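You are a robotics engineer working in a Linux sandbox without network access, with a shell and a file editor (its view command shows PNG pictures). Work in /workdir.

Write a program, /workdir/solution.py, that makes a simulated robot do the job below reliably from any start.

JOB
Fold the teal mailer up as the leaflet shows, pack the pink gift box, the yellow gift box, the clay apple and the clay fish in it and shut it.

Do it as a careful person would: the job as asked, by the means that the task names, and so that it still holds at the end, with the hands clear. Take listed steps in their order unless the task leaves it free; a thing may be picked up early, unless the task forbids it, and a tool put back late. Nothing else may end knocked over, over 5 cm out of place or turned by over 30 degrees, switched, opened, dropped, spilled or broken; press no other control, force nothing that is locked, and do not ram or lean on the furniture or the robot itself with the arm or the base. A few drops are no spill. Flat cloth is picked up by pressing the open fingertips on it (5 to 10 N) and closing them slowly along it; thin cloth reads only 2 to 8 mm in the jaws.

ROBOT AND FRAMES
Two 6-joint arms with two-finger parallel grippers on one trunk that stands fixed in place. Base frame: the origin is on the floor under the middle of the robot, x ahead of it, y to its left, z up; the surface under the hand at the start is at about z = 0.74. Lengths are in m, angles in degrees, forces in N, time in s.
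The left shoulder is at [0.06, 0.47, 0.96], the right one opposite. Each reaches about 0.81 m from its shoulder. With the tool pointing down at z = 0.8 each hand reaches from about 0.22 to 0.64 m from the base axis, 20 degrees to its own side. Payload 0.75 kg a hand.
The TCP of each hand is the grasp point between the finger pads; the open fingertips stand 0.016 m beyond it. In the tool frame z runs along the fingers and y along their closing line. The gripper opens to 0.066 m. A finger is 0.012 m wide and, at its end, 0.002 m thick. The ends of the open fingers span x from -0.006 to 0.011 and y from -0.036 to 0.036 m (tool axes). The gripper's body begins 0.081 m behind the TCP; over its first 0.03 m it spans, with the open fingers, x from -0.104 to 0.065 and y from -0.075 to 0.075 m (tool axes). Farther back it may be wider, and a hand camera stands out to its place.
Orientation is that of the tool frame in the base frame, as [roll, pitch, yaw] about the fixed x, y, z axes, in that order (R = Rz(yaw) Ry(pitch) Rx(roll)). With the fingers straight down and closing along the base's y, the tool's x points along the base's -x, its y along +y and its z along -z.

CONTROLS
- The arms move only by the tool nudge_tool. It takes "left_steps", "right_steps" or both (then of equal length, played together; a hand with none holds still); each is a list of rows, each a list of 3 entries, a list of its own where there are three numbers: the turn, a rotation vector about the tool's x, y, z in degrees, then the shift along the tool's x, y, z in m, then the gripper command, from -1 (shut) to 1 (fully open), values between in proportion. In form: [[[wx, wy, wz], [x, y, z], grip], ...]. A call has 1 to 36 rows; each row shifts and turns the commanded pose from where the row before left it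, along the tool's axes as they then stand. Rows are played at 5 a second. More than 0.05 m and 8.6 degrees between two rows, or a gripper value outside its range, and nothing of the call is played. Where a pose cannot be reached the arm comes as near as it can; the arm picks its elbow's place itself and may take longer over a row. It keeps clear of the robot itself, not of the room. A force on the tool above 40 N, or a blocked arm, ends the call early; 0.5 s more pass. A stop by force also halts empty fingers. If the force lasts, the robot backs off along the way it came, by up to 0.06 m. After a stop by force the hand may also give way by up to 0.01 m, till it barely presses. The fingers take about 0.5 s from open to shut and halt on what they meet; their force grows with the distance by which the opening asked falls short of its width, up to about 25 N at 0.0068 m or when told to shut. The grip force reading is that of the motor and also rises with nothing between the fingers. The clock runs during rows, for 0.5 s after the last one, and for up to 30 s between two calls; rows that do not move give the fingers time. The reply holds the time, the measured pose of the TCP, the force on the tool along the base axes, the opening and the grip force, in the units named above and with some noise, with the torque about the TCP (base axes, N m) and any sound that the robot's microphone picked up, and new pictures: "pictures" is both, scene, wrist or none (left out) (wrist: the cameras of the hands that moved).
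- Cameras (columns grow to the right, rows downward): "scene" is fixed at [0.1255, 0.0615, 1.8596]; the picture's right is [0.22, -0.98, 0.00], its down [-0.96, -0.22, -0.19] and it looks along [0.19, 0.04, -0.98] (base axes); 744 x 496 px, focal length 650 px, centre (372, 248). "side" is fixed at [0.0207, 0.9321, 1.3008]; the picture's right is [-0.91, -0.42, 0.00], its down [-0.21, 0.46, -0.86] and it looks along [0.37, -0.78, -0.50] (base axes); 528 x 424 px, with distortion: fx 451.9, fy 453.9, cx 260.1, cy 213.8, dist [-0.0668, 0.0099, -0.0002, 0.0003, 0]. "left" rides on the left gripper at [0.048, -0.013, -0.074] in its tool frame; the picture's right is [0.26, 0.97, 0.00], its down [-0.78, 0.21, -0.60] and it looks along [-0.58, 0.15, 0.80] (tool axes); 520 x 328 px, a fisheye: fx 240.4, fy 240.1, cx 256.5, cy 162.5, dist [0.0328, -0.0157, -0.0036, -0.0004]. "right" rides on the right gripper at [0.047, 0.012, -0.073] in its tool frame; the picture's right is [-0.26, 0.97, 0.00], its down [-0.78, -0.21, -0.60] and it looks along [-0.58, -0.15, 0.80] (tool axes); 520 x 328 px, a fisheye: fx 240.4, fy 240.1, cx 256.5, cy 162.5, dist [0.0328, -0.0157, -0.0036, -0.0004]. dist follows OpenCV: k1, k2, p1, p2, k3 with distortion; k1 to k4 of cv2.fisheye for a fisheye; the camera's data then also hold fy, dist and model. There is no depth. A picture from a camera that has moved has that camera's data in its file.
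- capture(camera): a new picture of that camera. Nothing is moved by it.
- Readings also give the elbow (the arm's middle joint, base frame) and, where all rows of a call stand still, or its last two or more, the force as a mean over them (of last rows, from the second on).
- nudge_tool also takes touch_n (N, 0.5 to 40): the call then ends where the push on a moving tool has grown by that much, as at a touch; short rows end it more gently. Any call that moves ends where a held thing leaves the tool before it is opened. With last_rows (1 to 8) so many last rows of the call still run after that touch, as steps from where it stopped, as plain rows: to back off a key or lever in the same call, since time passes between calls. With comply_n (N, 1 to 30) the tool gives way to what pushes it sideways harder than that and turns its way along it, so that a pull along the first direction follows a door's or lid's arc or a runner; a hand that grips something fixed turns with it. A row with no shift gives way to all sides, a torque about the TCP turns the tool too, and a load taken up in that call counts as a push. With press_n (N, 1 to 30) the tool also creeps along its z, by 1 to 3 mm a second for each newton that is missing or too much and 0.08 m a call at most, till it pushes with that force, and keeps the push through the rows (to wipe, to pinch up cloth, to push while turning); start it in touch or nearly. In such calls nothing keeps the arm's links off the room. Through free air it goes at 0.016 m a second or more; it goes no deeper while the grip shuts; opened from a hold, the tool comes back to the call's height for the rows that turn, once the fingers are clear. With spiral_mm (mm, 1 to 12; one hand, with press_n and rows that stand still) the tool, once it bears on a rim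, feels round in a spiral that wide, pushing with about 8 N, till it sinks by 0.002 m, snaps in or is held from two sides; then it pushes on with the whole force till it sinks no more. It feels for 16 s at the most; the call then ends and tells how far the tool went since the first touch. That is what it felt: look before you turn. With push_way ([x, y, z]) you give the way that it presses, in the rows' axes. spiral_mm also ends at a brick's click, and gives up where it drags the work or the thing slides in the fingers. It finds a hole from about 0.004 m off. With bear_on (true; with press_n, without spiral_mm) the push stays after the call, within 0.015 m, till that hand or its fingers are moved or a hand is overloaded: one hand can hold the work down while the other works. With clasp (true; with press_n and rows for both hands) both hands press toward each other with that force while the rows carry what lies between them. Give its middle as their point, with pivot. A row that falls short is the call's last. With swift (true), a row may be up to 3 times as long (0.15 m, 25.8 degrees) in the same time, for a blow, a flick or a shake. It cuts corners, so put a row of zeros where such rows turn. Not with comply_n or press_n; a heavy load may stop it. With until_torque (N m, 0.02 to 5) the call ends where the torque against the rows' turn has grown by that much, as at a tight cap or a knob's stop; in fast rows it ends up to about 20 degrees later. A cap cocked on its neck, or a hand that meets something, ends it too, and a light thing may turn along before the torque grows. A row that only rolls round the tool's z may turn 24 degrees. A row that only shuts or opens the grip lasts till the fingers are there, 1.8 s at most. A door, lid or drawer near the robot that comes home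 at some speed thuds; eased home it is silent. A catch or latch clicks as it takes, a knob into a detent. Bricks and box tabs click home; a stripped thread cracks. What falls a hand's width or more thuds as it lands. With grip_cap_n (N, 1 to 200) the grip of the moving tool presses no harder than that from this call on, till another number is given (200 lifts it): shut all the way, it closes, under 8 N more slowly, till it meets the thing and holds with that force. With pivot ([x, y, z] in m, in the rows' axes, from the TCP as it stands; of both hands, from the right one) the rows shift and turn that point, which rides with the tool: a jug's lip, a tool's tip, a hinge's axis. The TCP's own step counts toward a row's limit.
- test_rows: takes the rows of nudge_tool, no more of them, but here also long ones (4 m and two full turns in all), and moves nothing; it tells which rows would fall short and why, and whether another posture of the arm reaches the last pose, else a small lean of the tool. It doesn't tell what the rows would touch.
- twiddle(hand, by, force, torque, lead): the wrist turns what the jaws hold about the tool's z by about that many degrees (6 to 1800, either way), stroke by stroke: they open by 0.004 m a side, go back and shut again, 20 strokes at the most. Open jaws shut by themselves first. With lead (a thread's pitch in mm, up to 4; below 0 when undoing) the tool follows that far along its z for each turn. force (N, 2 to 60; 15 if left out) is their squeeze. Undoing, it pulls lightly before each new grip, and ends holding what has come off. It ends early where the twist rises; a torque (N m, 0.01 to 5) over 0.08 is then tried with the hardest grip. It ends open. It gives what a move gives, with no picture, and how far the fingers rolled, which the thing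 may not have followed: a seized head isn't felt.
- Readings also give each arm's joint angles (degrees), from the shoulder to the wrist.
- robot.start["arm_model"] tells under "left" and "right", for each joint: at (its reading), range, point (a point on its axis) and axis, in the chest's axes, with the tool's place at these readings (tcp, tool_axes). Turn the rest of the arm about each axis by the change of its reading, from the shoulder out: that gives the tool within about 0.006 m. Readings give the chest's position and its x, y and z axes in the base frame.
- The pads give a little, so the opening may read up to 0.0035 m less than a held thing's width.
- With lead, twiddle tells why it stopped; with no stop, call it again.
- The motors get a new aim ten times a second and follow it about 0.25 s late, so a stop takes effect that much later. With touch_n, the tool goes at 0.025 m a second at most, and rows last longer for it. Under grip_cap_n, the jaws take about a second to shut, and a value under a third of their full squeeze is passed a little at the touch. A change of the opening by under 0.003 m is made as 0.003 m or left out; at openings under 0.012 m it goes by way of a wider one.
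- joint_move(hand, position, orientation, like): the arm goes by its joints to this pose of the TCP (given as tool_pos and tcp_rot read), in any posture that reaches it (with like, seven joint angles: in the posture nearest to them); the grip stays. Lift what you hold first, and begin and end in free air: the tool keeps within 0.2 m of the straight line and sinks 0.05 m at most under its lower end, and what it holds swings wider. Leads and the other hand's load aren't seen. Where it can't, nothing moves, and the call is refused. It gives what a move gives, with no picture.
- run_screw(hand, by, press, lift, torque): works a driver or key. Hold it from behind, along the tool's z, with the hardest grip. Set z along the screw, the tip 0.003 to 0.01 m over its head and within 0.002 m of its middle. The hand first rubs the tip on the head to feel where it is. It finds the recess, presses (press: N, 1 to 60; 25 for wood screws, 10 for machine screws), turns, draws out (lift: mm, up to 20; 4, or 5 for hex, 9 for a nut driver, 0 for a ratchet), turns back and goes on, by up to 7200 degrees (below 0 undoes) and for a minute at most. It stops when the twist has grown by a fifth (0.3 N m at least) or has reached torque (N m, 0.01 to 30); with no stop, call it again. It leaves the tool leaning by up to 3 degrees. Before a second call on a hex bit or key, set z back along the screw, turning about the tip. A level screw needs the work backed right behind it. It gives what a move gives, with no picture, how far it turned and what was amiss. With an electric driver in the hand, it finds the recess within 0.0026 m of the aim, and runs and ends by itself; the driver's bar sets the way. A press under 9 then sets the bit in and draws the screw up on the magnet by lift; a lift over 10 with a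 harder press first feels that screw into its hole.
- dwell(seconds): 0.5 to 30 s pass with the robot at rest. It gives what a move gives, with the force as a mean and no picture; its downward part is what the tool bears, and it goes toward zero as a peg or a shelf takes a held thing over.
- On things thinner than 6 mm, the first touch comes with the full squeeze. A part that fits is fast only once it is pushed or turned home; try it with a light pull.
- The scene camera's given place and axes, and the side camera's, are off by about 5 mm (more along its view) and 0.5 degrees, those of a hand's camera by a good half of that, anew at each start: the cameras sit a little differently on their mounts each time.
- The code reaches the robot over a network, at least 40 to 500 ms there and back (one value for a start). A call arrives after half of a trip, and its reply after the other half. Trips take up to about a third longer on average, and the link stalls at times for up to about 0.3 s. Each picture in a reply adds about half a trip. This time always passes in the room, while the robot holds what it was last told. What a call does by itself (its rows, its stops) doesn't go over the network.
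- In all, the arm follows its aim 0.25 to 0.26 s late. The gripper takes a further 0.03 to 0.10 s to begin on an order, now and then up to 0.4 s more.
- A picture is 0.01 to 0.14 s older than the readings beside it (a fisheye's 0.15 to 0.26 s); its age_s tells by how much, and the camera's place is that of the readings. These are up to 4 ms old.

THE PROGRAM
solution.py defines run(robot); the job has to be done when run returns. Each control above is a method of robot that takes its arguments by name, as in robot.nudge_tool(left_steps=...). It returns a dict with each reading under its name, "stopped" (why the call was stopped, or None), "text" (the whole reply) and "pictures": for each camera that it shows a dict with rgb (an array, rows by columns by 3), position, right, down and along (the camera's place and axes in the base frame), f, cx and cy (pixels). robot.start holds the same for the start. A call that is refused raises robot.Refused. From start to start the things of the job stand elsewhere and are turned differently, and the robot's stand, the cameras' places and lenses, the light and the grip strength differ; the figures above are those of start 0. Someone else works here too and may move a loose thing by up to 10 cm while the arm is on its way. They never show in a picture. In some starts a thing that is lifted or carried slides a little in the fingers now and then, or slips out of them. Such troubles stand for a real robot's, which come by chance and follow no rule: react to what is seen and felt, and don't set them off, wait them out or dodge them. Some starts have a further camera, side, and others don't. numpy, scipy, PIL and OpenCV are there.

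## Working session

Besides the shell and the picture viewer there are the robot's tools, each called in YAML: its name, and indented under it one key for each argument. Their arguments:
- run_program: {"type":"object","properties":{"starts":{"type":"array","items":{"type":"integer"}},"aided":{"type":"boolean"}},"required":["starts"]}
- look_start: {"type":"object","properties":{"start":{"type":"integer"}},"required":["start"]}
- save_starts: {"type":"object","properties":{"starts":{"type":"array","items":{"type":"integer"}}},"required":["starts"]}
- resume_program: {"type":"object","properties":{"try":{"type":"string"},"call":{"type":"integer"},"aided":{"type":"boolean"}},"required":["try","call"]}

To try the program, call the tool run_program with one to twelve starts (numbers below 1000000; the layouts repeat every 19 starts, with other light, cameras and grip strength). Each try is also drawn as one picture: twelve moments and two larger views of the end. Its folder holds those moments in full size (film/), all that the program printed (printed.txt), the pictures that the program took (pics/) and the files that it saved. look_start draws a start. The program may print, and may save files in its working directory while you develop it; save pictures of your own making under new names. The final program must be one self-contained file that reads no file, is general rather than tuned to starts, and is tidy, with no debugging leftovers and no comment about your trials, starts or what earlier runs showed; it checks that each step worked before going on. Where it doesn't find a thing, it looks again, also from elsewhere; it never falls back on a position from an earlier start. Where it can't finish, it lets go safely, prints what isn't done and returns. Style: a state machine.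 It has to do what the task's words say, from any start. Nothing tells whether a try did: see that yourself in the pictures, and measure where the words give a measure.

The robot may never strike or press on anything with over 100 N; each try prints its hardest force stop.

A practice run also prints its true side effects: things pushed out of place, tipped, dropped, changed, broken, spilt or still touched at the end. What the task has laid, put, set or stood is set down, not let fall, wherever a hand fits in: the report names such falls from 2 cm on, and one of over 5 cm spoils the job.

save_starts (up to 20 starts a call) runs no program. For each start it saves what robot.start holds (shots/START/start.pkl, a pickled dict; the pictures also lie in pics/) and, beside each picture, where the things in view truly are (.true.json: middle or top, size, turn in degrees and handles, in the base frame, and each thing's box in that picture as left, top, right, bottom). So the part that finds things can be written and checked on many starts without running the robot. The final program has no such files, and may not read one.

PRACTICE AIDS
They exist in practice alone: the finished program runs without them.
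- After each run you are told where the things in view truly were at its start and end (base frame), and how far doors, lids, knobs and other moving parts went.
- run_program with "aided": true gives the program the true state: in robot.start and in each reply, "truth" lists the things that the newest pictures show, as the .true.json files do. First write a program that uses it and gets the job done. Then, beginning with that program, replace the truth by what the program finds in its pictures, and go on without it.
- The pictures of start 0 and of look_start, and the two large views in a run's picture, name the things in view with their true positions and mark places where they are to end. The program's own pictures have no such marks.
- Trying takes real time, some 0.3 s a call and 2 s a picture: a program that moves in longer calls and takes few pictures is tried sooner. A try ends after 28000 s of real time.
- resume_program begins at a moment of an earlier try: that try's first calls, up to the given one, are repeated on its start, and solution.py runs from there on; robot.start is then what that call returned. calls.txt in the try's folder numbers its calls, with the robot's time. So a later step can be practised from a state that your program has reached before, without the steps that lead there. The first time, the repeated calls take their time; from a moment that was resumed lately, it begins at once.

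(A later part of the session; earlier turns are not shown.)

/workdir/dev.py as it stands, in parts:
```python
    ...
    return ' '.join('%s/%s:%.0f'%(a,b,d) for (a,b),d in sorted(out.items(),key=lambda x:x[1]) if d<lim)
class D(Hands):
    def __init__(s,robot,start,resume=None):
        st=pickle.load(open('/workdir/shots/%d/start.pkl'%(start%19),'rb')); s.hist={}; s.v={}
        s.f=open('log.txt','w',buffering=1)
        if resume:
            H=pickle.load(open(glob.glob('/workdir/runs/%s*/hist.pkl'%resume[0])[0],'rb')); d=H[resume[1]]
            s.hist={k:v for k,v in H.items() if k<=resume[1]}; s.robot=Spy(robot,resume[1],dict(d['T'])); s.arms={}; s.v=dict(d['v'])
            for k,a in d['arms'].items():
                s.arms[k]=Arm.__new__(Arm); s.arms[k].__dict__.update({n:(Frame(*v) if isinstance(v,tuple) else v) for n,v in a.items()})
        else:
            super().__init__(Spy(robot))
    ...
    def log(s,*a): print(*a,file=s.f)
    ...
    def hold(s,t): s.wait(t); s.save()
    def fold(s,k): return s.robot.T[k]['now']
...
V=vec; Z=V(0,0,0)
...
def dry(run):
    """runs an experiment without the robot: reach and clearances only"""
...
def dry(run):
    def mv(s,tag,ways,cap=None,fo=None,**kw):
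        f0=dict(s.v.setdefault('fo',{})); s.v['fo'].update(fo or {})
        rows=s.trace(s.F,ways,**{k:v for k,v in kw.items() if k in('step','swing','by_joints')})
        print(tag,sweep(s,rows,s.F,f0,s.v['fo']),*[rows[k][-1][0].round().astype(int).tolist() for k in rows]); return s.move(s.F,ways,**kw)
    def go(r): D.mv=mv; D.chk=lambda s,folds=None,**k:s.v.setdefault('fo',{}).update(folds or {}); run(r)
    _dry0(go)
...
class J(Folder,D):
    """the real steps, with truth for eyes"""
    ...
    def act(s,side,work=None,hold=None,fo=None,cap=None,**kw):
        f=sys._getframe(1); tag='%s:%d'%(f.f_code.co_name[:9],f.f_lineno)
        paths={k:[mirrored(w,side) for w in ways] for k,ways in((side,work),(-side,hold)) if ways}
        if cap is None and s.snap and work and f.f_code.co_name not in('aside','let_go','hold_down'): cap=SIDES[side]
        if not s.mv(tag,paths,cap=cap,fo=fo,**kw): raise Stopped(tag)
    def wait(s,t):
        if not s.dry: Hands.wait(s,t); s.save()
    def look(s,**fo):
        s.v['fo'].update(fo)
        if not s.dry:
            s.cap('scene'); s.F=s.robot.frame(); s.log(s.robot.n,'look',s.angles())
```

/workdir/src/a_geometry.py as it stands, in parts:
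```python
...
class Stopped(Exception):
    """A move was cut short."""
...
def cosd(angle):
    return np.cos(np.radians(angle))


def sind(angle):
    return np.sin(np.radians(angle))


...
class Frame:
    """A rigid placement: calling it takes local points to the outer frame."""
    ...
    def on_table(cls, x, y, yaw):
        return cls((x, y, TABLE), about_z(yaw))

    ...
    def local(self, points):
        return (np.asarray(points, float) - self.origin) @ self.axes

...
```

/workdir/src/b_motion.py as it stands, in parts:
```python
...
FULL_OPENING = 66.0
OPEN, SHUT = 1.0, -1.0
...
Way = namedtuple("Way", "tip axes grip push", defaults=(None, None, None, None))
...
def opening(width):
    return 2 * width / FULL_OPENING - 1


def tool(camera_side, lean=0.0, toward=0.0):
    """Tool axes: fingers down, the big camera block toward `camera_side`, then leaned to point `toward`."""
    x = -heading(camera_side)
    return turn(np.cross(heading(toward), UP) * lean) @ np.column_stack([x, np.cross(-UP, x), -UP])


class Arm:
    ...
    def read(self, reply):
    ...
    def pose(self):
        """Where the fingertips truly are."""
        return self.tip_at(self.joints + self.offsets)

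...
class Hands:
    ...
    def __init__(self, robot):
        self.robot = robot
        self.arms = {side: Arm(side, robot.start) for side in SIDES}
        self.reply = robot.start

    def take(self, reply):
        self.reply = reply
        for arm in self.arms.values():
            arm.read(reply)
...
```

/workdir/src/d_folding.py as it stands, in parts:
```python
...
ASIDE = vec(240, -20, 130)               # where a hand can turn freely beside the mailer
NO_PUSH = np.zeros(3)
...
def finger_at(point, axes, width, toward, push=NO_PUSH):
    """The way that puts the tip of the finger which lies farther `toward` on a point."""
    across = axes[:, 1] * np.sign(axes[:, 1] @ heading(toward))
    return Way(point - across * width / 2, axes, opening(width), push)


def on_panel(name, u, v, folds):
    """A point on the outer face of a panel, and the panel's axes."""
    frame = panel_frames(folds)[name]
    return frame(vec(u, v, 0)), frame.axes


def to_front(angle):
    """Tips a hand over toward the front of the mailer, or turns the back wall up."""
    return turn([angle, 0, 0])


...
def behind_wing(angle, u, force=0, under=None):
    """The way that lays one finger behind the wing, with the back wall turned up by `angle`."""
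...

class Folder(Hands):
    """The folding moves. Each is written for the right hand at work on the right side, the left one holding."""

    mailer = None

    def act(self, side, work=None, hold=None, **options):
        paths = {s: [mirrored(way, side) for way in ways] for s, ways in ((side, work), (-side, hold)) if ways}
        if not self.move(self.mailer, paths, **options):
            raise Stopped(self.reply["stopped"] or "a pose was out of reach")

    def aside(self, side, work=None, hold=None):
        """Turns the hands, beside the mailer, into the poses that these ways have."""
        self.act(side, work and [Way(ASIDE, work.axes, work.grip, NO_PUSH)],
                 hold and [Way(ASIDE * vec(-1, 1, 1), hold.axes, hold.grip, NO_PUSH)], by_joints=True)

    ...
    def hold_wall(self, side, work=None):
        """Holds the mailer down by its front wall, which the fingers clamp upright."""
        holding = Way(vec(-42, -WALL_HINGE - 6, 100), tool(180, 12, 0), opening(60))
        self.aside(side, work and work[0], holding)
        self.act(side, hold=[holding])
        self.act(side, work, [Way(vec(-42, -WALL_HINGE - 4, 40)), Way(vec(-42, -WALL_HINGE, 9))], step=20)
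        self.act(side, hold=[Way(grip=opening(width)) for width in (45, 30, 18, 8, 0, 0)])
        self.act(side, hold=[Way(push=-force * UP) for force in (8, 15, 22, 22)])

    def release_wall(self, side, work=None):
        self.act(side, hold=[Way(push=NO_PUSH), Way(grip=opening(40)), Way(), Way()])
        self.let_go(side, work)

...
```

```bash
cd /workdir && python3 - <<'E'
import pickle,glob,numpy as np
H=pickle.load(open(glob.glob('/workdir/runs/051*/hist.pkl')[0],'rb'))
last=None
for n in sorted(H):
    if n<143: continue
    T=H[n]['T']; o,t,i=[T['left '+k]['now'] for k in('outer','top','inner')]
    if (o,t,i)==last: continue
    last=(o,t,i)
    d=lambda a:np.array([np.cos(np.radians(a)),np.sin(np.radians(a))])
    h=np.array([93.2,1.5])+59*d(o)+6.9*d(o+t); p=h+59.7*d(o+t+i)
    print(n,o,t,i,'hinge',h.round(1),'tip',p.round(1),T['left back ear']['now'],T['left front ear']['now'],T['teal mailer']['centre'])
st=pickle.load(open('/workdir/shots/14/start.pkl','rb')); print(st.keys()); print(st['text'][-600:])
E
ls runs/*/pics/*.json | head -2; sed -n 1,200p runs/051*/film/* 2>/dev/null | head -0; ls view
```

```text
143 90.4 78.3 15.3 hinge [86.  61.9] tip [26.5 57.7] 97.0 90.0 [0.38, -0.006, 0.741]
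144 88.7 84.6 75.1 hinge [87.7 61.3] tip [65.7  5.8] 89.3 89.5 [0.38, -0.006, 0.741]
145 88.6 87.8 67.6 hinge [87.8 60.9] tip [61.6  7.3] 89.3 89.4 [0.38, -0.006, 0.742]
147 88.9 88.9 75.1 hinge [87.4 60.8] tip [69.9  3.7] 89.4 89.4 [0.381, -0.007, 0.741]
149 89.1 77.1 92.6 hinge [87.4 62.1] tip [75.8  3.6] 89.4 89.4 [0.381, -0.006, 0.742]
150 90.0 69.9 110.2 hinge [86.7 62.9] tip [86.8  3.2] 89.6 89.4 [0.381, -0.006, 0.742]
152 90.0 70.0 110.1 hinge [86.7 62.9] tip [86.8  3.2] 89.6 89.4 [0.381, -0.006, 0.742]
154 90.0 70.3 109.8 hinge [86.7 62.8] tip [86.8  3.1] 89.6 89.4 [0.381, -0.006, 0.742]
156 89.8 69.6 108.9 hinge [86.9 62.9] tip [85.2  3.3] 89.5 89.4 [0.381, -0.006, 0.742]
157 89.8 69.6 108.8 hinge [86.9 62.9] tip [85.1  3.3] 89.5 89.4 [0.381, -0.006, 0.742]
159 89.8 69.6 108.7 hinge [86.9 62.9] tip [85.   3.3] 89.5 89.4 [0.381, -0.006, 0.742]
160 89.8 69.8 108.4 hinge [86.9 62.9] tip [84.9  3.2] 89.5 89.4 [0.381, -0.006, 0.742]
162 89.8 69.8 108.3 hinge [86.9 62.9] tip [84.8  3.2] 89.6 89.4 [0.381, -0.006, 0.742]
164 89.8 70.0 108.0 hinge [86.9 62.9] tip [84.6  3.2] 89.5 89.4 [0.381, -0.006, 0.742]
166 89.8 70.2 107.8 hinge [86.9 62.9] tip [84.6  3.2] 89.5 89.4 [0.381, -0.006, 0.742]
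168 89.8 70.4 107.5 hinge [86.9 62.8] tip [84.5  3.2] 89.5 89.4 [0.381, -0.006, 0.742]
170 89.8 69.9 107.9 hinge [86.9 62.9] tip [84.4  3.2] 89.5 89.4 [0.381, -0.006, 0.741]
171 89.8 69.8 107.9 hinge [86.9 62.9] tip [84.3  3.3] 89.5 89.4 [0.381, -0.006, 0.741]
dict_keys(['stopped', 'text', 'time', 'left_tool_pos', 'left_tcp_rot', 'left_force', 'left_wrist_torque', 'left_grip_width', 'left_finger_force', 'left_joint angles', 'left_elbow', 'right_tool_pos', 'right_tcp_rot', 'right_force', 'right_wrist_torque', 'right_grip_width', 'right_finger_force', 'right_joint angles', 'right_elbow', 'chest position', 'chest axes', 'pictures', 'arm_model'])
e: [0.2, 0.4, 0.2]
left_wrist_torque: [0.03, -0.03, 0.0]
left_grip_width: 0.0659
left_finger_force: 0.1
left_joint angles: [32.1, 10.8, 0.0, 85.5, 0.0, 84.8, 31.9]
left_elbow: [0.1569, 0.4091, 1.2441]
right_tool_pos: [0.28, -0.0688, 1.053]
right_tcp_rot: [-179.2, -0.3, -179.8]
right_force: [1.0, 0.3, 0.7]
right_wrist_torque: [0.0, 0.03, 0.0]
right_grip_width: 0.0659
right_finger_force: 0.2
right_joint angles: [61.3, 20.9, 0.0, 62.7, -0.1, 97.3, 61.1]
right_elbow: [0.138, -0.3281, 1.219]
chest position: [-0.0001, -0.0, 0.96]
chest axes: [[1.0, -0.0002, 0.0], [0.0002, 1.0, 0.0], [0.0, 0.0, 1.0]]
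runs/002_start5/pics/000_left.json
runs/002_start5/pics/000_right.json
a.png
b.png
c.png
left.png
p.png
right.png
side.png
t2.png
t3.png
t8.png
```

```bash
cd /workdir
cat > solution.py <<'E'
import sys; sys.path.insert(0,'/workdir')
from dev import *
def run(robot):
    d=J(robot,14,('050',152)); d.snap=True; d.F=Frame.on_table(381,-6,-95); s=-1; nm=SIDES[s]; self=d
    def go(w,**k):
        try: self.act(s,w,**k)
        except Stopped: pass
        if not d.dry: d.log('   ff',d.reply['left_finger_force'],[d.fold('left '+k) for k in('outer','top','inner')])
    go([Way(grip=SHUT),Way(),Way(),Way(),Way()],grip_cap_n=12)
    go([Way(push=-10*UP),Way(push=-20*UP),Way(),Way()])
    go([Way(push=Z),Way(),Way()])
    go([Way(grip=SHUT),Way(),Way(),Way(),Way()],grip_cap_n=6)
    go([Way(push=-10*UP),Way(push=-15*UP),Way(),Way()])
    go([Way(push=Z),Way(V(90,-3,22))],step=3)
    go([Way(V(90,-3,8),push=-8*UP),Way(),Way()],step=3)
    go([Way(push=Z),Way(grip=opening(40)),Way(),Way(),Way()],grip_cap_n=200)
if __name__=='__main__': dry(run)
E
```

```text
(no output)
```

resume_program:
  try: "050_start14"
  call: 152
  aided: true

```text
start 14: the program ran to its end; ended at 424 s after 16 calls; force stops 0; side effects: mailer front is still touched; picture: runs/052_start14/film.png
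truly, at the start (base frame, m): teal mailer middle [0.339, 0.064, 0.741], turned -83.0 degrees; pink gift box middle [0.525, -0.199, 0.749], turned 72.0 degrees; teal mailer inside top [0.343, 0.064, 0.743], turned -83.0 degrees; yellow gift box middle [0.371, -0.387, 0.749], turned -4.0 degrees; clay apple middle [0.308, 0.327, 0.749], turned -77.0 degrees; clay fish middle [0.536, 0.374, 0.75], turned 1.0 degrees; teal mailer left back ear middle [0.413, 0.189, 0.741], turned to 0.0 degrees (shut 90.0, open 0.0); teal mailer left inner wall middle [0.318, 0.251, 0.741], turned to 0.0 degrees (shut 90.0, open 0.0); teal mailer left wall top middle [0.321, 0.219, 0.741], turned to 0.0 degrees (shut 90.0, open 0.0); teal mailer left outer wall middle [0.325, 0.186, 0.741], turned to -0.0 degrees (shut 90.0, open 0.0); teal mailer left lid wing middle [0.503, 0.187, 0.741], turned to 0.0 degrees (shut 90.0, open 0.0); teal mailer right front ear middle [0.266, -0.062, 0.741], turned to -0.0 degrees (shut 90.0, open 0.0); teal mailer right outer wall middle [0.353, -0.059, 0.741], turned to -0.0 degrees (shut 90.0, open 0.0); teal mailer right wall top middle [0.357, -0.091, 0.741], turned to 0.0 degrees (shut 90.0, open 0.0); teal mailer back wall middle [0.427, 0.074, 0.741], turned to -0.0 degrees (shut 90.0, open 0.0); teal mailer right inner wall middle [0.36, -0.123, 0.741], turned to 0.0 degrees (shut 90.0, open 0.0)
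truly, at the end (base frame, m): teal mailer middle [0.381, -0.005, 0.742], turned -94.0 degrees; pink gift box middle [0.525, -0.199, 0.749], turned 72.0 degrees; teal mailer inside top [0.385, -0.005, 0.744], turned -94.0 degrees; yellow gift box middle [0.371, -0.387, 0.749], turned -4.0 degrees; clay apple middle [0.308, 0.327, 0.749], turned -77.0 degrees; clay fish middle [0.536, 0.374, 0.75], turned 1.0 degrees; teal mailer left outer wall middle [0.388, 0.088, 0.771], turned to 89.6 degrees (shut 90.0, open 0.0); teal mailer left inner wall middle [0.387, 0.081, 0.773], turned to 99.2 degrees (shut 90.0, open 0.0); teal mailer left front ear middle [0.355, 0.088, 0.77], turned to 89.5 degrees (shut 90.0, open 0.0); teal mailer left wall top middle [0.388, 0.085, 0.801], turned to 80.0 degrees (shut 90.0, open 0.0); teal mailer front wall middle [0.322, 0.0, 0.772], turned to 89.8 degrees (shut 90.0, open 0.0); teal mailer left back ear middle [0.421, 0.083, 0.771], turned to 89.5 degrees (shut 90.0, open 0.0); teal mailer right front ear middle [0.341, -0.094, 0.771], turned to 84.7 degrees (shut 90.0, open 0.0); teal mailer right outer wall middle [0.372, -0.128, 0.744], turned to 0.8 degrees (shut 90.0, open 0.0); teal mailer right back ear middle [0.408, -0.097, 0.772], turned to 89.4 degrees (shut 90.0, open 0.0); teal mailer back wall middle [0.441, -0.009, 0.772], turned to 87.8 degrees (shut 90.0, open 0.0)
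truly, parts that move: teal mailer left back ear turns from 90 (shut) to 0 (open) degrees: 0 at the start, -5.7 to 148.2 on the way, 89.5 at the end; teal mailer left inner wall turns from 90 (shut) to 0 (open) degrees: 0 at the start, 0 to 110.2 on the way, 99.2 at the end; teal mailer left wall top turns from 90 (shut) to 0 (open) degrees: 0 at the start, 0 to 100.2 on the way, 80 at the end; teal mailer left outer wall turns from 90 (shut) to 0 (open) degrees: -0 at the start, -0.1 to 90.5 on the way, 89.6 at the end; teal mailer left lid wing turns from 90 (shut) to 0 (open) degrees: 0 at the start, 0 to 3.9 on the way, 1.5 at the end; teal mailer right front ear turns from 90 (shut) to 0 (open) degrees: -0 at the start, -19.1 to 142.7 on the way, 84.7 at the end; teal mailer right outer wall turns from 90 (shut) to 0 (open) degrees: -0 at the start, -0 to 1.5 on the way, 0.8 at the end; teal mailer right wall top turns from 90 (shut) to 0 (open) degrees: 0 at the start, 0 to 0.1 on the way, 0.1 at the end
```

```bash
cd /workdir && ./lg "" 420
```

```text
/workdir/runs/052_start14
153 go:6 L[-90,-3,10] e[0,0,0] F[1,0,-3] w9 | M[381,-6,742] y-95 t0 K=83 F=90 lbe=90 lfe=90 li=110 lo=90 lt=70 rbe=89 rfe=85  
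   ff 13.1 [90.0, 70.1, 110.0]
155 go:6 L[-90,-3,9] e[0,0,-1] F[2,2,15] w9 | M[381,-6,742] y-94 t0 K=83 F=90 lbe=90 lfe=90 li=106 lo=90 lt=75 rbe=89 rfe=85  
   ff 12.9 [89.8, 74.6, 105.7]
157 go:6 L[-90,-3,9] e[0,0,-1] F[1,0,-2] w9 | M[381,-6,742] y-94 t0 K=83 F=90 lbe=90 lfe=90 li=104 lo=90 lt=76 rbe=89 rfe=85  
   ff 12.8 [89.8, 75.7, 104.5]
159 go:6 L[-90,-3,10] e[0,0,0] F[-1,-2,-2] w9 | M[381,-6,742] y-95 t0 K=83 F=90 lbe=90 lfe=90 li=104 lo=90 lt=76 rbe=89 rfe=85  
   ff 5.8 [89.8, 75.7, 104.5]
161 go:6 L[-91,-4,9] e[-1,-1,-1] F[5,4,7] w9 | M[380,-5,742] y-94 t0 K=83 F=90 lbe=90 lfe=90 li=103 lo=90 lt=78 rbe=89 rfe=85  
   ff 5.5 [89.7, 77.5, 102.8]
163 go:6 L[-92,-6,16] e[-2,-3,-6] F[1,1,-5] w9 | M[380,-3,746] y-94 t3 K=84 F=91 lbe=90 lfe=90 li=102 lo=90 lt=78 rbe=89 rfe=85 ro=2  
   ff 6.3 [89.7, 78.2, 102.1]
165 go:6 L[-91,-3,6] e[-1,0,-2] F[1,2,4] w9 | M[381,-5,742] y-94 t1 K=88 F=90 lbe=90 lfe=90 li=100 lo=90 lt=80 rbe=89 rfe=85 ro=1 ['heard: click, click'] 
   ff 5.7 [89.7, 80.0, 100.4]
167 go:6 L[-91,-4,6] e[-1,-1,-2] F[-2,-1,-2] w40 | M[381,-5,742] y-94 t1 K=88 F=90 lbe=90 lfe=90 li=99 lo=90 lt=80 rbe=89 rfe=85 ro=1  
   ff 0.0 [89.6, 80.0, 99.2]
```

```bash
cd /workdir
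python3 - <<'E'
import pickle,glob,numpy as np
H=pickle.load(open(glob.glob('/workdir/runs/052*/hist.pkl')[0],'rb'))
T=H[max(H)]['T']
for k in('lid','tuck','right wing','back','front','teal mailer inside','clay apple','pink gift box'): print(T.get(k))
E
cat > solution.py <<'E'
import sys; sys.path.insert(0,'/workdir')
from dev import *
def run(robot):
    d=J(robot,14,('052',157)); d.snap=True; d.F=Frame.on_table(381,-6,-94.5); s=-1; nm=SIDES[s]; self=d
    def go(w,**k):
        try: self.act(s,w,**k)
        except Stopped: pass
        if not d.dry: d.log('   ff',d.reply.get('heard'),[d.fold('left '+k) for k in('outer','top','inner')])
    go([Way(push=Z),Way(grip=opening(40)),Way(),Way(),Way()],grip_cap_n=200)
    go([Way(V(90,-3,80)),Way(ASIDE)],cap='')
    P=Way(V(87,0,90),tool(0,10,180),opening(50))
    self.aside(s,P)
    go([P,Way(V(87,0,70))],step=15)
    go([Way(V(87,0,64),push=-3*UP),Way(),Way()],step=2.5)
    for F in (10,18,26): go([Way(push=-F*UP),Way(),Way(),Way()])
    go([Way(push=Z),Way(V(88,0,100))],cap='left side scene')
if __name__=='__main__': dry(run)
E
./dr
```

```text
{'name': 'teal mailer lid', 'centre': [0.434, -0.008, 0.857], 'moves': 'turns', 'axis': [-0.07, -1.0, 0.0], 'pivot': [0.442, -0.009, 0.8], 'now': 11.7, 'shut_open': [90.0, 0.0]}
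{'name': 'teal mailer tuck flap', 'centre': [0.454, -0.007, 0.94], 'handles': [[0.454, -0.007, 0.958]], 'moves': 'turns', 'axis': [-0.06, -1.0, 0.0], 'pivot': [0.453, -0.007, 0.914], 'now': 0.0, 'shut_open': [90.0, 0.0]}
{'name': 'teal mailer right lid wing', 'centre': [0.441, -0.112, 0.857], 'handles': [[0.439, -0.132, 0.87]], 'moves': 'turns', 'axis': [-0.04, 0.0, -1.0], 'pivot': [0.445, -0.091, 0.855], 'now': 4.7, 'shut_open': [90.0, 0.0]}
{'name': 'teal mailer back wall', 'centre': [0.441, -0.009, 0.772], 'moves': 'turns', 'axis': [-0.07, -1.0, 0.01], 'pivot': [0.44, -0.009, 0.742], 'now': 87.8, 'shut_open': [90.0, 0.0]}
{'name': 'teal mailer front wall', 'centre': [0.322, 0.0, 0.772], 'moves': 'turns', 'axis': [0.07, 1.0, -0.01], 'pivot': [0.322, -0.001, 0.742], 'now': 89.8, 'shut_open': [90.0, 0.0]}
None
{'name': 'clay apple', 'centre': [0.308, 0.327, 0.749], 'size': [0.041, 0.038, 0.019], 'yaw': -77.0, 'tilt': 0, 'foot_top_z': [0.74, 0.759]}
{'name': 'pink gift box', 'centre': [0.525, -0.199, 0.749], 'size': [0.042, 0.052, 0.019], 'yaw': 72.0, 'tilt': 0, 'foot_top_z': [0.74, 0.759]}
go:6 L.fin+1/li:-10@0 R.fin+1/F:-6@0 L.fin-1/lo:-5@0 R.fish/hand:7@0 [6] [57, 39, 94, -27, 37, -108]
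go:6 R.fin+1/F:-6@0 L.fin+1/li:-4@0 R.fish/hand:7@0 [10] [43, 6, 120, -20, 39, -127]
aside:61 R.fin+1/F:-6@0 [42] [31, 12, 109, 11, 54, 111]
go:6 R.fin+1/F:-6@0 L.rail/L:1@13 L.rail/T:5@11 [14] [47, 35, 85, 9, 54, 127]
go:6 R.fin+1/F:-6@0 L.rail/lw:-4@4 L.rail/L:1@0 [6] [47, 36, 85, 9, 53, 127]
go:6 R.fin+1/F:-6@0 L.rail/lw:-4@1 [5] [47, 36, 85, 9, 53, 127]
go:6 R.fin+1/F:-6@0 L.rail/lw:-4@0 [5] [47, 36, 85, 9, 53, 127]
go:6 R.fin+1/F:-6@0 L.rail/lw:-4@0 [5] [47, 36, 85, 9, 53, 127]
go:6 R.fin+1/F:-6@0 L.rail/lw:-4@0 L.rail/L:5@2 L.rail/T:6@3 [4] [46, 32, 84, 9, 58, 128]
```

```bash
cd /workdir && cat > solution.py <<'E'
import sys; sys.path.insert(0,'/workdir')
from dev import *
def run(robot):
    d=J(robot,14,('052',157)); d.snap=True; d.F=Frame.on_table(381,-6,-94.5); s=-1; nm=SIDES[s]; self=d
    def go(w,**k):
        try: self.act(s,w,**k)
        except Stopped: pass
        if not d.dry: d.log('   ff',d.reply.get('heard'),[d.fold('left '+k) for k in('outer','top','inner')])
    go([Way(push=Z),Way(grip=opening(30)),Way(),Way(),Way()],grip_cap_n=200)
    go([Way(V(90,-3,76)),Way(V(88,-3,76),grip=SHUT),Way(),Way(),Way()],cap='')
    go([Way(V(88,-3,63),push=-3*UP),Way(),Way()],step=2.5)
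    for F in (10,18,26): go([Way(push=-F*UP),Way(),Way(),Way()])
    go([Way(push=Z),Way(V(88,0,100))],cap='left')
    self.wait(10); go([Way()])
if __name__=='__main__': dry(run)
E
./dr
```

```text
go:6 L.fin+1/li:-10@0 R.fin+1/F:-6@0 L.fin-1/lo:-5@0 R.fish/hand:7@0 [6] [57, 39, 94, -27, 37, -108]
go:6 R.fin+1/F:-6@0 L.fin+1/li:-5@0 R.fish/hand:7@0 [8] [57, 31, 93, -23, 46, -113]
go:6 R.fin+1/F:-6@0 L.fin+1/lt:-1@7 [9] [57, 33, 93, -23, 44, -112]
go:6 R.fin+1/F:-6@0 L.fin+1/lt:-1@3 [5] [57, 33, 93, -23, 44, -112]
go:6 R.fin+1/F:-6@0 L.fin+1/lt:-1@2 [5] [57, 33, 93, -23, 44, -112]
go:6 R.fin+1/F:-6@0 L.fin+1/lt:-1@0 [5] [57, 33, 93, -23, 44, -112]
go:6 R.fin+1/F:-6@0 L.fin+1/lt:-1@0 [4] [57, 29, 91, -21, 49, -115]
go:6 R.fin+1/F:-6@0 [2] [57, 29, 91, -21, 49, -115]
```

resume_program:
  try: "052_start14"
  call: 157
  aided: true

```text
start 14: the program ran to its end; ended at 441 s after 16 calls; force stops 0; side effects: mailer front is still touched; mailer left side is still touched; mailer left inner is still touched; picture: runs/053_start14/film.png
truly, at the start (base frame, m): teal mailer middle [0.339, 0.064, 0.741], turned -83.0 degrees; pink gift box middle [0.525, -0.199, 0.749], turned 72.0 degrees; teal mailer inside top [0.343, 0.064, 0.743], turned -83.0 degrees; yellow gift box middle [0.371, -0.387, 0.749], turned -4.0 degrees; clay apple middle [0.308, 0.327, 0.749], turned -77.0 degrees; clay fish middle [0.536, 0.374, 0.75], turned 1.0 degrees; teal mailer left back ear middle [0.413, 0.189, 0.741], turned to 0.0 degrees (shut 90.0, open 0.0); teal mailer left inner wall middle [0.318, 0.251, 0.741], turned to 0.0 degrees (shut 90.0, open 0.0); teal mailer left wall top middle [0.321, 0.219, 0.741], turned to 0.0 degrees (shut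 90.0, open 0.0); teal mailer left outer wall middle [0.325, 0.186, 0.741], turned to -0.0 degrees (shut 90.0, open 0.0); teal mailer left lid wing middle [0.503, 0.187, 0.741], turned to 0.0 degrees (shut 90.0, open 0.0); teal mailer right front ear middle [0.266, -0.062, 0.741], turned to -0.0 degrees (shut 90.0, open 0.0); teal mailer right outer wall middle [0.353, -0.059, 0.741], turned to -0.0 degrees (shut 90.0, open 0.0); teal mailer right wall top middle [0.357, -0.091, 0.741], turned to 0.0 degrees (shut 90.0, open 0.0); teal mailer back wall middle [0.427, 0.074, 0.741], turned to -0.0 degrees (shut 90.0, open 0.0); teal mailer right inner wall middle [0.36, -0.123, 0.741], turned to 0.0 degrees (shut 90.0, open 0.0)
truly, at the end (base frame, m): teal mailer middle [0.383, 0.002, 0.76], turned -94.0 degrees; pink gift box middle [0.525, -0.199, 0.749], turned 72.0 degrees; teal mailer inside top [0.387, 0.001, 0.762], turned -94.0 degrees; yellow gift box middle [0.371, -0.387, 0.749], turned -4.0 degrees; clay apple middle [0.308, 0.327, 0.749], turned -77.0 degrees; clay fish middle [0.536, 0.374, 0.75], turned 1.0 degrees; teal mailer left wall top middle [0.385, 0.082, 0.834], turned to 64.9 degrees (shut 90.0, open 0.0); teal mailer left inner wall middle [0.386, 0.078, 0.806], turned to 106.0 degrees (shut 90.0, open 0.0); teal mailer left outer wall middle [0.387, 0.089, 0.804], turned to 89.4 degrees (shut 90.0, open 0.0); teal mailer front wall middle [0.323, 0.002, 0.785], turned to 91.5 degrees (shut 90.0, open 0.0); teal mailer right front ear middle [0.343, -0.091, 0.77], turned to 84.6 degrees (shut 90.0, open 0.0); teal mailer left back ear middle [0.423, 0.083, 0.807], turned to 89.4 degrees (shut 90.0, open 0.0); teal mailer left lid wing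 middle [0.442, 0.081, 0.896], turned to 1.4 degrees (shut 90.0, open 0.0); teal mailer right outer wall middle [0.374, -0.12, 0.745], turned to 9.3 degrees (shut 90.0, open 0.0); teal mailer right back ear middle [0.411, -0.095, 0.778], turned to 89.3 degrees (shut 90.0, open 0.0); teal mailer lid middle [0.436, -0.021, 0.878], turned to 11.2 degrees (shut 90.0, open 0.0)
truly, parts that move: teal mailer left back ear turns from 90 (shut) to 0 (open) degrees: 0 at the start, 0 to 89.6 on the way, 89.4 at the end; teal mailer left inner wall turns from 90 (shut) to 0 (open) degrees: 0 at the start, 0 to 110.1 on the way, 106 at the end; teal mailer left wall top turns from 90 (shut) to 0 (open) degrees: 0 at the start, 0 to 77.6 on the way, 64.9 at the end; teal mailer left outer wall turns from 90 (shut) to 0 (open) degrees: -0 at the start, -0 to 90 on the way, 89.4 at the end; teal mailer left lid wing turns from 90 (shut) to 0 (open) degrees: 0 at the start, 0 to 1.5 on the way, 1.4 at the end; teal mailer right front ear turns from 90 (shut) to 0 (open) degrees: -0 at the start, -0 to 84.7 on the way, 84.6 at the end; teal mailer right outer wall turns from 90 (shut) to 0 (open) degrees: -0 at the start, -0 to 9.3 on the way, 9.3 at the end; teal mailer right wall top turns from 90 (shut) to 0 (open) degrees: 0 at the start, 0 to 0 on the way, 0 at the end
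```

```bash
cd /workdir && ./lg "" 420
```

```text
/workdir/runs/053_start14
158 go:6 L[-90,-2,10] e[0,0,0] F[-1,-2,-1] w30 | M[381,-6,742] y-94 t0 K=83 F=90 lbe=90 li=103 lo=90 lt=76 lw=2 rbe=89 rfe=85  
   ff None [89.7, 76.2, 102.9]
160 go:6 L[-91,-7,67] e[-3,-4,-9] F[0,0,-6] w8  
   ff None [89.9, 72.6, 107.1]
161 go:6 L[-90,-3,61] e[-2,0,-2] F[1,1,-1] w8 | M[381,-5,742] y-94 t1 F=90 lbe=90 li=109 lo=90 lt=71 lw=2 L=11 rbe=89 rfe=85 ro=1  
   ff None [89.9, 71.1, 108.9]
163 go:6 L[-90,-3,61] e[-2,0,-2] F[1,1,6] w8 | M[381,-5,742] y-94 t0 F=90 lbe=90 li=109 lo=90 lt=71 lw=2 L=11 rbe=89 rfe=85 ro=1  
   ff None [89.9, 71.1, 109.0]
165 go:6 L[-91,-3,61] e[-3,0,-2] F[-3,-2,15] w8 | M[381,-6,742] y-94 t0 F=90 lbe=90 li=109 lo=90 lt=72 lw=2 L=11 rbe=89 rfe=85 ro=1  
   ff None [89.9, 71.5, 108.6]
167 go:6 L[-91,-3,60] e[-3,0,-3] F[3,3,19] w8 | M[381,-6,742] y-94 t0 F=90 lbe=90 li=103 lo=90 lt=78 lw=2 L=11 rbe=89 rfe=85 ro=1  
   ff None [89.7, 77.6, 102.7]
169 go:6 L[-88,-7,90] e[0,-7,-10] F[1,0,-7] w8 | M[382,1,759] y-94 t9 F=91 lbe=90 li=106 lo=90 lt=66 lw=2 L=11 rbe=89 rfe=85 ro=9  
   ff None [89.5, 66.3, 106.0]
172 go:6 L[-87,-6,93] e[1,-6,-7] F[-2,-3,-7] w8 | M[383,2,760] y-94 t10 F=92 lbe=89 li=106 lo=89 lt=65 lw=1 L=11 rbe=89 rfe=85 ro=9  
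   ff None [89.4, 64.9, 106.0]
```

```bash
cd /workdir && sed -i "s/    go(\[Way(V(90,-3,76)),Way(V(88,-3,76),grip=SHUT),Way(),Way(),Way()\],cap='')/    go([Way(V(89,-3,78))],step=15,cap=''); go([Way(V(88,-3,76),grip=SHUT),Way(),Way(),Way()])/" solution.py && grep -n "78" solution.py
```

```text
10:    go([Way(V(89,-3,78))],step=15,cap=''); go([Way(V(88,-3,76),grip=SHUT),Way(),Way(),Way()])
```

resume_program:
  try: "052_start14"
  call: 157
  aided: true

```text
start 14: the program ran to its end; ended at 443 s after 18 calls; force stops 0; side effects: mailer front is still touched; picture: runs/054_start14/film.png
truly, at the start (base frame, m): teal mailer middle [0.339, 0.064, 0.741], turned -83.0 degrees; pink gift box middle [0.525, -0.199, 0.749], turned 72.0 degrees; teal mailer inside top [0.343, 0.064, 0.743], turned -83.0 degrees; yellow gift box middle [0.371, -0.387, 0.749], turned -4.0 degrees; clay apple middle [0.308, 0.327, 0.749], turned -77.0 degrees; clay fish middle [0.536, 0.374, 0.75], turned 1.0 degrees; teal mailer left back ear middle [0.413, 0.189, 0.741], turned to 0.0 degrees (shut 90.0, open 0.0); teal mailer left inner wall middle [0.318, 0.251, 0.741], turned to 0.0 degrees (shut 90.0, open 0.0); teal mailer left wall top middle [0.321, 0.219, 0.741], turned to 0.0 degrees (shut 90.0, open 0.0); teal mailer left outer wall middle [0.325, 0.186, 0.741], turned to -0.0 degrees (shut 90.0, open 0.0); teal mailer left lid wing middle [0.503, 0.187, 0.741], turned to 0.0 degrees (shut 90.0, open 0.0); teal mailer right front ear middle [0.266, -0.062, 0.741], turned to -0.0 degrees (shut 90.0, open 0.0); teal mailer right outer wall middle [0.353, -0.059, 0.741], turned to -0.0 degrees (shut 90.0, open 0.0); teal mailer right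 wall top middle [0.357, -0.091, 0.741], turned to 0.0 degrees (shut 90.0, open 0.0); teal mailer back wall middle [0.427, 0.074, 0.741], turned to -0.0 degrees (shut 90.0, open 0.0); teal mailer right inner wall middle [0.36, -0.123, 0.741], turned to 0.0 degrees (shut 90.0, open 0.0)
truly, at the end (base frame, m): teal mailer middle [0.381, -0.006, 0.742], turned -94.0 degrees; pink gift box middle [0.525, -0.199, 0.749], turned 72.0 degrees; teal mailer inside top [0.385, -0.006, 0.743], turned -94.0 degrees; yellow gift box middle [0.371, -0.387, 0.749], turned -4.0 degrees; clay apple middle [0.308, 0.327, 0.749], turned -77.0 degrees; clay fish middle [0.536, 0.374, 0.75], turned 1.0 degrees; teal mailer front wall middle [0.322, -0.001, 0.771], turned to 89.8 degrees (shut 90.0, open 0.0); teal mailer right front ear middle [0.341, -0.095, 0.77], turned to 84.7 degrees (shut 90.0, open 0.0); teal mailer left wall top middle [0.388, 0.084, 0.801], turned to 90.0 degrees (shut 90.0, open 0.0); teal mailer left lid wing middle [0.44, 0.094, 0.858], turned to 1.4 degrees (shut 90.0, open 0.0); teal mailer left outer wall middle [0.388, 0.087, 0.771], turned to 89.5 degrees (shut 90.0, open 0.0); teal mailer right outer wall middle [0.372, -0.128, 0.742], turned to 0.2 degrees (shut 90.0, open 0.0); teal mailer right back ear middle [0.408, -0.098, 0.771], turned to 89.4 degrees (shut 90.0, open 0.0); teal mailer lid middle [0.433, -0.01, 0.857], turned to 11.2 degrees (shut 90.0, open 0.0); teal mailer right wall top middle [0.369, -0.161, 0.742], turned to 0.0 degrees (shut 90.0, open 0.0); teal mailer back wall middle [0.441, -0.01, 0.771], turned to 87.9 degrees (shut 90.0, open 0.0)
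truly, parts that move: teal mailer left back ear turns from 90 (shut) to 0 (open) degrees: 0 at the start, 0 to 89.5 on the way, 89.5 at the end; teal mailer left inner wall turns from 90 (shut) to 0 (open) degrees: 0 at the start, 0 to 104.5 on the way, 90.5 at the end; teal mailer left wall top turns from 90 (shut) to 0 (open) degrees: 0 at the start, 0 to 90.4 on the way, 90 at the end; teal mailer left outer wall turns from 90 (shut) to 0 (open) degrees: -0 at the start, -0 to 89.8 on the way, 89.5 at the end; teal mailer left lid wing turns from 90 (shut) to 0 (open) degrees: 0 at the start, 0 to 1.5 on the way, 1.4 at the end; teal mailer right front ear turns from 90 (shut) to 0 (open) degrees: -0 at the start, -0 to 84.7 on the way, 84.7 at the end; teal mailer right outer wall turns from 90 (shut) to 0 (open) degrees: -0 at the start, -0 to 0.2 on the way, 0.2 at the end; teal mailer right wall top turns from 90 (shut) to 0 (open) degrees: 0 at the start, 0 to 0.1 on the way, 0 at the end
```

```bash
cd /workdir && ./lg "" 220
```

```text
/workdir/runs/054_start14
158 go:6 L[-90,-2,10] e[0,0,0] F[-1,-2,-1] w30 | M[381,-6,742] y-94 t0 K=83 F=90 lbe=90 li=103 lo=90 lt=76 lw=2 rbe=89 rfe=85  
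   ff None [89.7, 76.2, 102.9]
160 go:6 L[-90,-3,77] e[-1,0,-1] F[-2,-1,-1] w30  
   ff None [89.7, 76.5, 102.7]
161 go:6 L[-89,-2,76] e[-1,1,0] F[-1,-2,-1] w0 | M[381,-6,742] y-94 t0 F=90 lbe=90 li=102 lo=90 lt=77 lw=2 L=11 rbe=89 rfe=85  
   ff None [89.7, 76.6, 102.5]
163 go:6 L[-88,-1,65] e[0,2,2] F[-2,-1,3] w0 | M[382,-6,742] y-94 t0 K=88 F=90 li=99 lo=90 lt=80 lw=2 L=11 rbe=89 rfe=85 ['heard: click, click'] 
   ff click, click [89.6, 80.1, 99.1]
165 go:6 L[-88,-1,65] e[0,2,2] F[0,-2,10] w0 | M[382,-6,742] y-94 t0 K=88 F=90 li=99 lo=90 lt=80 lw=2 L=11 rbe=89 rfe=85  
   ff None [89.6, 80.1, 99.1]
167 go:6 L[-89,-1,64] e[-1,2,1] F[-2,0,15] w0 | M[381,-6,742] y-94 t0 K=88 F=90 li=94 lo=90 lt=85 lw=2 L=11 rbe=89 rfe=85  
   ff None [89.5, 85.3, 94.0]
169 go:6 L[-89,-1,64] e[-1,2,1] F[3,2,22] w0 | M[381,-6,742] y-94 t0 K=88 F=90 lo=90 lt=90 lw=2 L=11 rbe=89 rfe=85  
   ff None [89.5, 90.4, 90.5]
171 go:6 L[-90,0,99] e[-2,0,-1] F[0,0,-1] w0 | M[381,-6,742] y-94 t0 K=88 F=90 lo=90 lt=90 lw=2 L=11 rbe=89 rfe=85  
   ff None [89.5, 90.0, 90.5]
174 go:6 L[-89,1,100] e[-1,1,0] F[1,0,-1] w0 | M[381,-6,742] y-94 t0 K=88 F=90 lo=90 lt=90 lw=1 L=11 rbe=89 rfe=85  
   ff None [89.5, 90.0, 90.5]
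```

```bash
cd /workdir
python3 - <<'E'
p='/workdir/src/d_folding.py'; s=open(p).read()
s=s.replace('''class Folder(Hands):''','''def on_inner_wall(outer, top, inner, distance):
    """A point just off the right inner wall's outer face, `distance` from its crease, and the way it gives."""
    point, axes = on_panel("right inner", INNER_HINGE + distance, -3,
                           {"right outer": outer, "right top": top, "right inner": inner})
    return point - axes[:, 2], axes[:, 2]


def astride(u, z, width=None, push=NO_PUSH):
    """The way that holds the fingers across a side wall; they are shut if no width is given."""
    return Way(vec(u, -3, z), to_front(20) @ tool(270), SHUT if width is None else opening(width), push)


class Folder(Hands):''')
s+='''
    def set_back_wall(self, side):
        """Nudges the back wall upright again, which the ears have pushed out."""
        self.act(side, [behind_wing(76, 170), behind_wing(76, 105)], step=20)
        self.act(side, [behind_wing(104, 105, 1.5)] + [Way()] * 4, step=8)
        self.act(side, [behind_wing(82, 108), behind_wing(82, 170), Way(ASIDE)], step=20)

    def raise_side(self, side):
        """Lifts a side wall by its free end, then breaks its three creases with a finger from beneath."""
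        def end(chord, along=0, across=0, off=0, up=0):
            out, normal = vec(cosd(chord), 0, sind(chord)), vec(-sind(chord), 0, cosd(chord))
            point = vec(OUTER_HINGE, -3, up) + out * (INNER_END - OUTER_HINGE + off)
            return finger_at(point, tool(90, 8, 180), FULL_OPENING, 0, normal * across - out * along)

        def flat(u, z):
            return finger_at(vec(u, -3, z), tool(90, 42, 180), FULL_OPENING, 0)

        def under(outer, top, inner, distance, force, lean):
            point, normal = on_inner_wall(outer, top, inner, distance)
            return finger_at(point, tool(90, lean, 180), FULL_OPENING, 0, normal * force)

        self.aside(side, end(0))
        self.act(side, [end(0, off=10, up=15), end(0, 0, -2, 10)], step=20)
        self.act(side, [end(0, 0, -2), end(0, 8, -2), Way(), Way()], step=4)
        self.act(side, [end(0.5, 8), end(10, 8, 1.6), end(30, 7, 1.6)], step=3)
        self.act(side, [end(15, 3), end(6, off=8), end(0, off=20, up=20)], step=8)
        self.act(side, [flat(232, 20), flat(224, 2)], step=15)
        self.act(side, [flat(197, 2), under(8, 20, 10, 28, 2, 42)], step=5)
        self.act(side, [under(outer, 20, 10, 22, 2, lean)
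                        for outer, lean in ((20, 42), (32, 42), (45, 42), (60, 45), (75, 48))], step=6)
        self.act(side, [under(90, 22, 12, 16, 6, 50), under(90, 45, 15, 14, 8, 50), under(90, 68, 15, 13, 9, 50)], step=4)
        self.act(side, [under(90, 90, 15, 10, 12, 45), Way(), Way(), under(90, 90, 35, 15, 9, 35),
                        under(90, 90, 50, 17, 8, 28), Way()], step=3)
        self.act(side, [under(90, 70, 35, 20, 0, 40), under(75, 55, 25, 20, 0, 45), under(40, 45, 20, 20, 0, 45),
                        Way(ASIDE)], step=12)

    def roll_side(self, side):
        """Stands the outer wall against the ears and rolls the inner wall over them, down into the mailer."""
        def over(outer, top, inner, distance, force, lean, width=None):
            point, normal = on_inner_wall(outer, top, inner, distance)
            return finger_at(point + vec(1, 0, 0), to_front(20) @ tool(270, lean, 180), width or 98 - point[0], 180,
                             normal * force)

        self.aside(side, over(40, 40, 30, 20, 0, 15, 45))
        self.act(side, [Way(vec(185, -3, 95)), over(38, 50, 25, 14, 0, 15, 45)], step=20)
        self.act(side, [over(55, 52, 25, 14, 1, 15, 45), over(75, 56, 28, 17, 2, 15, 45),
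                        over(90, 60, 30, 20, 3, 15, 40)], step=6)
        self.act(side, [over(90, 80, 42, 22, 5, 12), over(90, 90, 55, 26, 5, 6)], step=3)
        self.act(side, [astride(81, 36, 34), astride(80, 10, 36), Way()], step=4)

    def seat_tabs(self, side):
        """Pinches the inner wall's foot over the slots and presses the wall home; tells whether it clicked."""
        clicks = self.clicks
        for way in (astride(83, 10, 26), astride(85, 11, 20), astride(90, 12)):
            self.squeeze(side, [way, Way(), Way(), Way()])
        self.squeeze(side, [Way()] * 4, grip_cap_n=10)
        wall = self.where(side)[0]
        self.squeeze(side, [Way(push=-10 * UP), astride(wall, 9, push=-20 * UP)] + [Way()] * 5)
        self.act(side, [astride(wall, 10, 30), Way(), Way(), Way()], grip_cap_n=200)
        self.act(side, [astride(wall, 78, 30)], step=15)
        self.act(side, [astride(wall - 2, 76), Way(), Way(), Way()])
        self.act(side, [astride(wall - 2, 64, push=-3 * UP), Way()], step=2.5)
        self.act(side, [Way(push=-force * UP) for force in (8, 13, 18, 22, 26, 26, 26)])
        self.act(side, [Way(push=NO_PUSH), astride(wall, 85)], step=15)
        return self.clicks - clicks
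'''
s=s.replace('''    def aside(self, side''','''    def squeeze(self, side, work, **options):
        """Like act, for closing the fingers on card that gives way, which the robot may take for a lost hold."""
        for _ in range(4):
            try:
                return self.act(side, work, **options)
            except Stopped as reason:
                if "left the tool" not in str(reason):
                    raise
        raise Stopped("the fingers found no hold")

    def where(self, side):
        """Where the fingertips of one hand are, as on the right side of the mailer."""
        return self.mailer.local(self.arms[side].pose.origin) * vec(side, 1, 1)

    def aside(self, side''')
open(p,'w').write(s)
p='/workdir/src/b_motion.py'; s=open(p).read()
s=s.replace('''        self.reply = robot.start

    def take(self, reply):
        self.reply = reply
''','''        self.reply, self.clicks = robot.start, 0

    def take(self, reply):
        self.reply = reply
        self.clicks += str(reply.get("heard")).count("click")
''')
open(p,'w').write(s)
p='/workdir/dev.py'; s=open(p).read()
s=s.replace("class D(Hands):\n","class D(Hands):\n    clicks=0\n")
s=s.replace("f=sys._getframe(1); tag=","f=sys._getframe(1); f=f.f_back if f.f_code.co_name=='squeeze' else f; tag=")
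s=s.replace("raise Stopped(tag)","raise Stopped(tag+str(s.reply['stopped']))")
open(p,'w').write(s)
E
cat > solution.py <<'E'
import sys; sys.path.insert(0,'/workdir')
from dev import *
def run(robot):
    d=J(robot,14,('054',174)); d.snap=True; d.F=Frame.on_table(381,-6,-94); self=d
    d.v['fo']={'front':90,'lid':11,'back':88,'left outer':90,'left top':90,'left inner':90,**{f'{a} {b} ear':88 for a in('left','right') for b in('front','back')}}
    d.release_wall(-1,[Way(ASIDE)]); d.look()
    d.hold_wall(1)
    d.raise_side(1); d.v['fo'].update({'right outer':50,'right top':52,'right inner':25})
    d.roll_side(1); d.v['fo'].update({'right outer':90,'right top':90,'right inner':90})
    d.log('clicks',d.seat_tabs(1))
    d.release_wall(1,[Way(ASIDE)]); d.look()
if __name__=='__main__': dry(run)
E
./dr
```

```text
release_w:115 R.fin+1/F:-7@1 L.fish/T:6@0 [5] [57, 38, 93, 9, 38, 144]
let_go:103 L.fish/T:6@0 [17] [44, 6, 121, -20, 39, -127] [32, 5, 120, 13, 48, 118]
hold_wall:111 L.fin+1/F:-2@6 L.fin-1/F:-2@5 [7] [55, 40, 90, 11, 41, 133]
hold_wall:112 L.fin+1/F:-2@1 L.fin-1/F:-2@4 [5] [55, 40, 90, 11, 41, 133]
aside:87 L.fin-1/F:-2@0 L.fin+1/F:-2@0 [15] [35, 7, 117, 8, 52, 34]
raise_sid:225 L.fin-1/F:-2@0 L.fin+1/F:-2@0 [9] [38, 30, 111, 11, 34, 34]
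raise_sid:226 L.fin-1/F:-2@0 L.fin+1/F:-2@0 R.fin-1/ri:-1@6 [7] [39, 30, 110, 10, 35, 35]
raise_sid:227 L.fin-1/F:-2@0 L.fin+1/F:-2@0 R.fin-1/ri:-1@1 [24] [41, 24, 106, 8, 45, 40]
raise_sid:228 L.fin-1/F:-2@0 L.fin+1/F:-2@0 [10] [37, 26, 113, 10, 36, 33]
raise_sid:229 L.fin-1/F:-2@0 L.fin+1/F:-2@0 [8] [22, 28, 127, 86, 37, -51]
raise_sid:230 R.fin-1/ri:-2@6 L.fin-1/F:-2@0 L.fin+1/F:-2@0 [14] [29, 25, 123, 81, 35, -39]
raise_sid:231 L.fin-1/F:-2@0 L.fin+1/F:-2@0 [20] [36, 22, 114, 79, 35, -25]
raise_sid:233 L.fin-1/F:-2@0 L.fin+1/F:-2@0 R.rail/T:4@11 [13] [39, 28, 111, 87, 34, -31]
raise_sid:234 L.fin-1/F:-2@0 L.fin+1/F:-2@0 R.rail2/T:2@9 R.rail/T:4@5 [15] [46, 32, 96, 33, 34, 25]
raise_sid:236 L.fin-1/F:-2@0 L.fin+1/F:-2@0 R.rail2/T:2@2 R.rail/T:3@4 [23] [15, 6, 134, 67, 47, -33]
aside:87 L.fin-1/F:-2@0 L.fin+1/F:-2@0 [30] [40, -3, 134, -6, 24, -133]
roll_side:247 L.fin-1/F:-2@0 L.fin+1/F:-2@0 [8] [48, 20, 122, -22, 15, -111]
roll_side:248 R.fin-1/ri:-6@8 R.fin+1/ri:-5@14 L.fin-1/F:-2@0 L.fin+1/F:-2@0 [15] [54, 26, 108, -20, 24, -108]
roll_side:250 R.fin+1/ri:-9@9 L.fin-1/F:-2@0 L.fin+1/F:-2@0 [10] [57, 32, 100, -25, 35, -101]
roll_side:251 R.fin+1/ri:-13@6 R.root+1/ri:-7@10 R.rail/ri:-5@9 L.fin-1/F:-2@0 L.fin+1/F:-2@0 R.rail2/hand:0@9 R.rail/hand:0@9 R.fish/ri:1@9 R.rail2/r
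seat_tabs:257 L.fin-1/F:-2@0 L.fin+1/F:-2@0 R.rail2/hand:0@0 R.rail/hand:0@0 [5] [59, 39, 94, -28, 41, -97]
seat_tabs:257 L.fin-1/F:-2@0 L.fin+1/F:-2@0 R.rail/hand:3@0 R.rail2/hand:3@0 [5] [58, 38, 95, -28, 41, -97]
seat_tabs:257 R.fin-1/rt:-5@2 R.fin+1/ro:-5@4 L.fin-1/F:-2@0 L.fin+1/F:-2@0 R.rail/hand:5@0 R.rail2/hand:5@0 [5] [58, 37, 96, -28, 40, -97]
seat_tabs:258 R.fin-1/rt:-5@0 R.fin+1/ro:-5@4 L.fin-1/F:-2@0 L.fin+1/F:-2@0 [5] [58, 37, 96, -28, 40, -97]
seat_tabs:260 R.fin-1/rt:-5@0 R.fin+1/ro:-5@2 L.fin-1/F:-2@0 L.fin+1/F:-2@0 [8] [58, 38, 96, -28, 40, -97]
seat_tabs:261 R.fin-1/rt:-5@0 R.fin+1/ro:-5@0 L.fin-1/F:-2@0 L.fin+1/F:-2@0 [5] [58, 38, 96, -28, 40, -97]
seat_tabs:262 L.fin-1/F:-2@0 L.fin+1/F:-2@0 [6] [58, 30, 95, -24, 48, -103]
seat_tabs:263 L.fin-1/F:-2@0 L.fin+1/F:-2@0 [5] [58, 30, 95, -24, 48, -103]
seat_tabs:264 L.fin-1/F:-2@0 L.fin+1/F:-2@0 [7] [58, 31, 95, -25, 47, -102]
seat_tabs:265 L.fin-1/F:-2@0 L.fin+1/F:-2@0 [8] [58, 31, 95, -25, 47, -102]
seat_tabs:266 L.fin-1/F:-2@0 L.fin+1/F:-2@0 [4] [58, 29, 95, -24, 49, -103]
release_w:115 L.fin-1/F:-2@1 L.fin+1/F:-2@0 [5] [55, 40, 90, 11, 41, 133]
```

```bash
cd /workdir && sed -i 's/vec(-42, -WALL_HINGE/vec(-46, -WALL_HINGE/g' src/d_folding.py && ./dr | grep -E "hand|/l[ito]|/lfe" | cut -c1-200
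```

```text
roll_side:251 R.fin+1/ri:-13@6 R.root+1/ri:-7@10 R.rail/ri:-5@9 L.fin-1/F:-2@0 L.fin+1/F:-1@0 R.fish/ri:1@9 R.rail2/ri:4@9 R.body/ri:4@9 R.rail/hand:4
seat_tabs:257 L.fin-1/F:-2@0 L.fin+1/F:-1@0 R.rail/hand:4@0 R.rail2/hand:4@0 [5] [59, 39, 94, -28, 41, -97]
```

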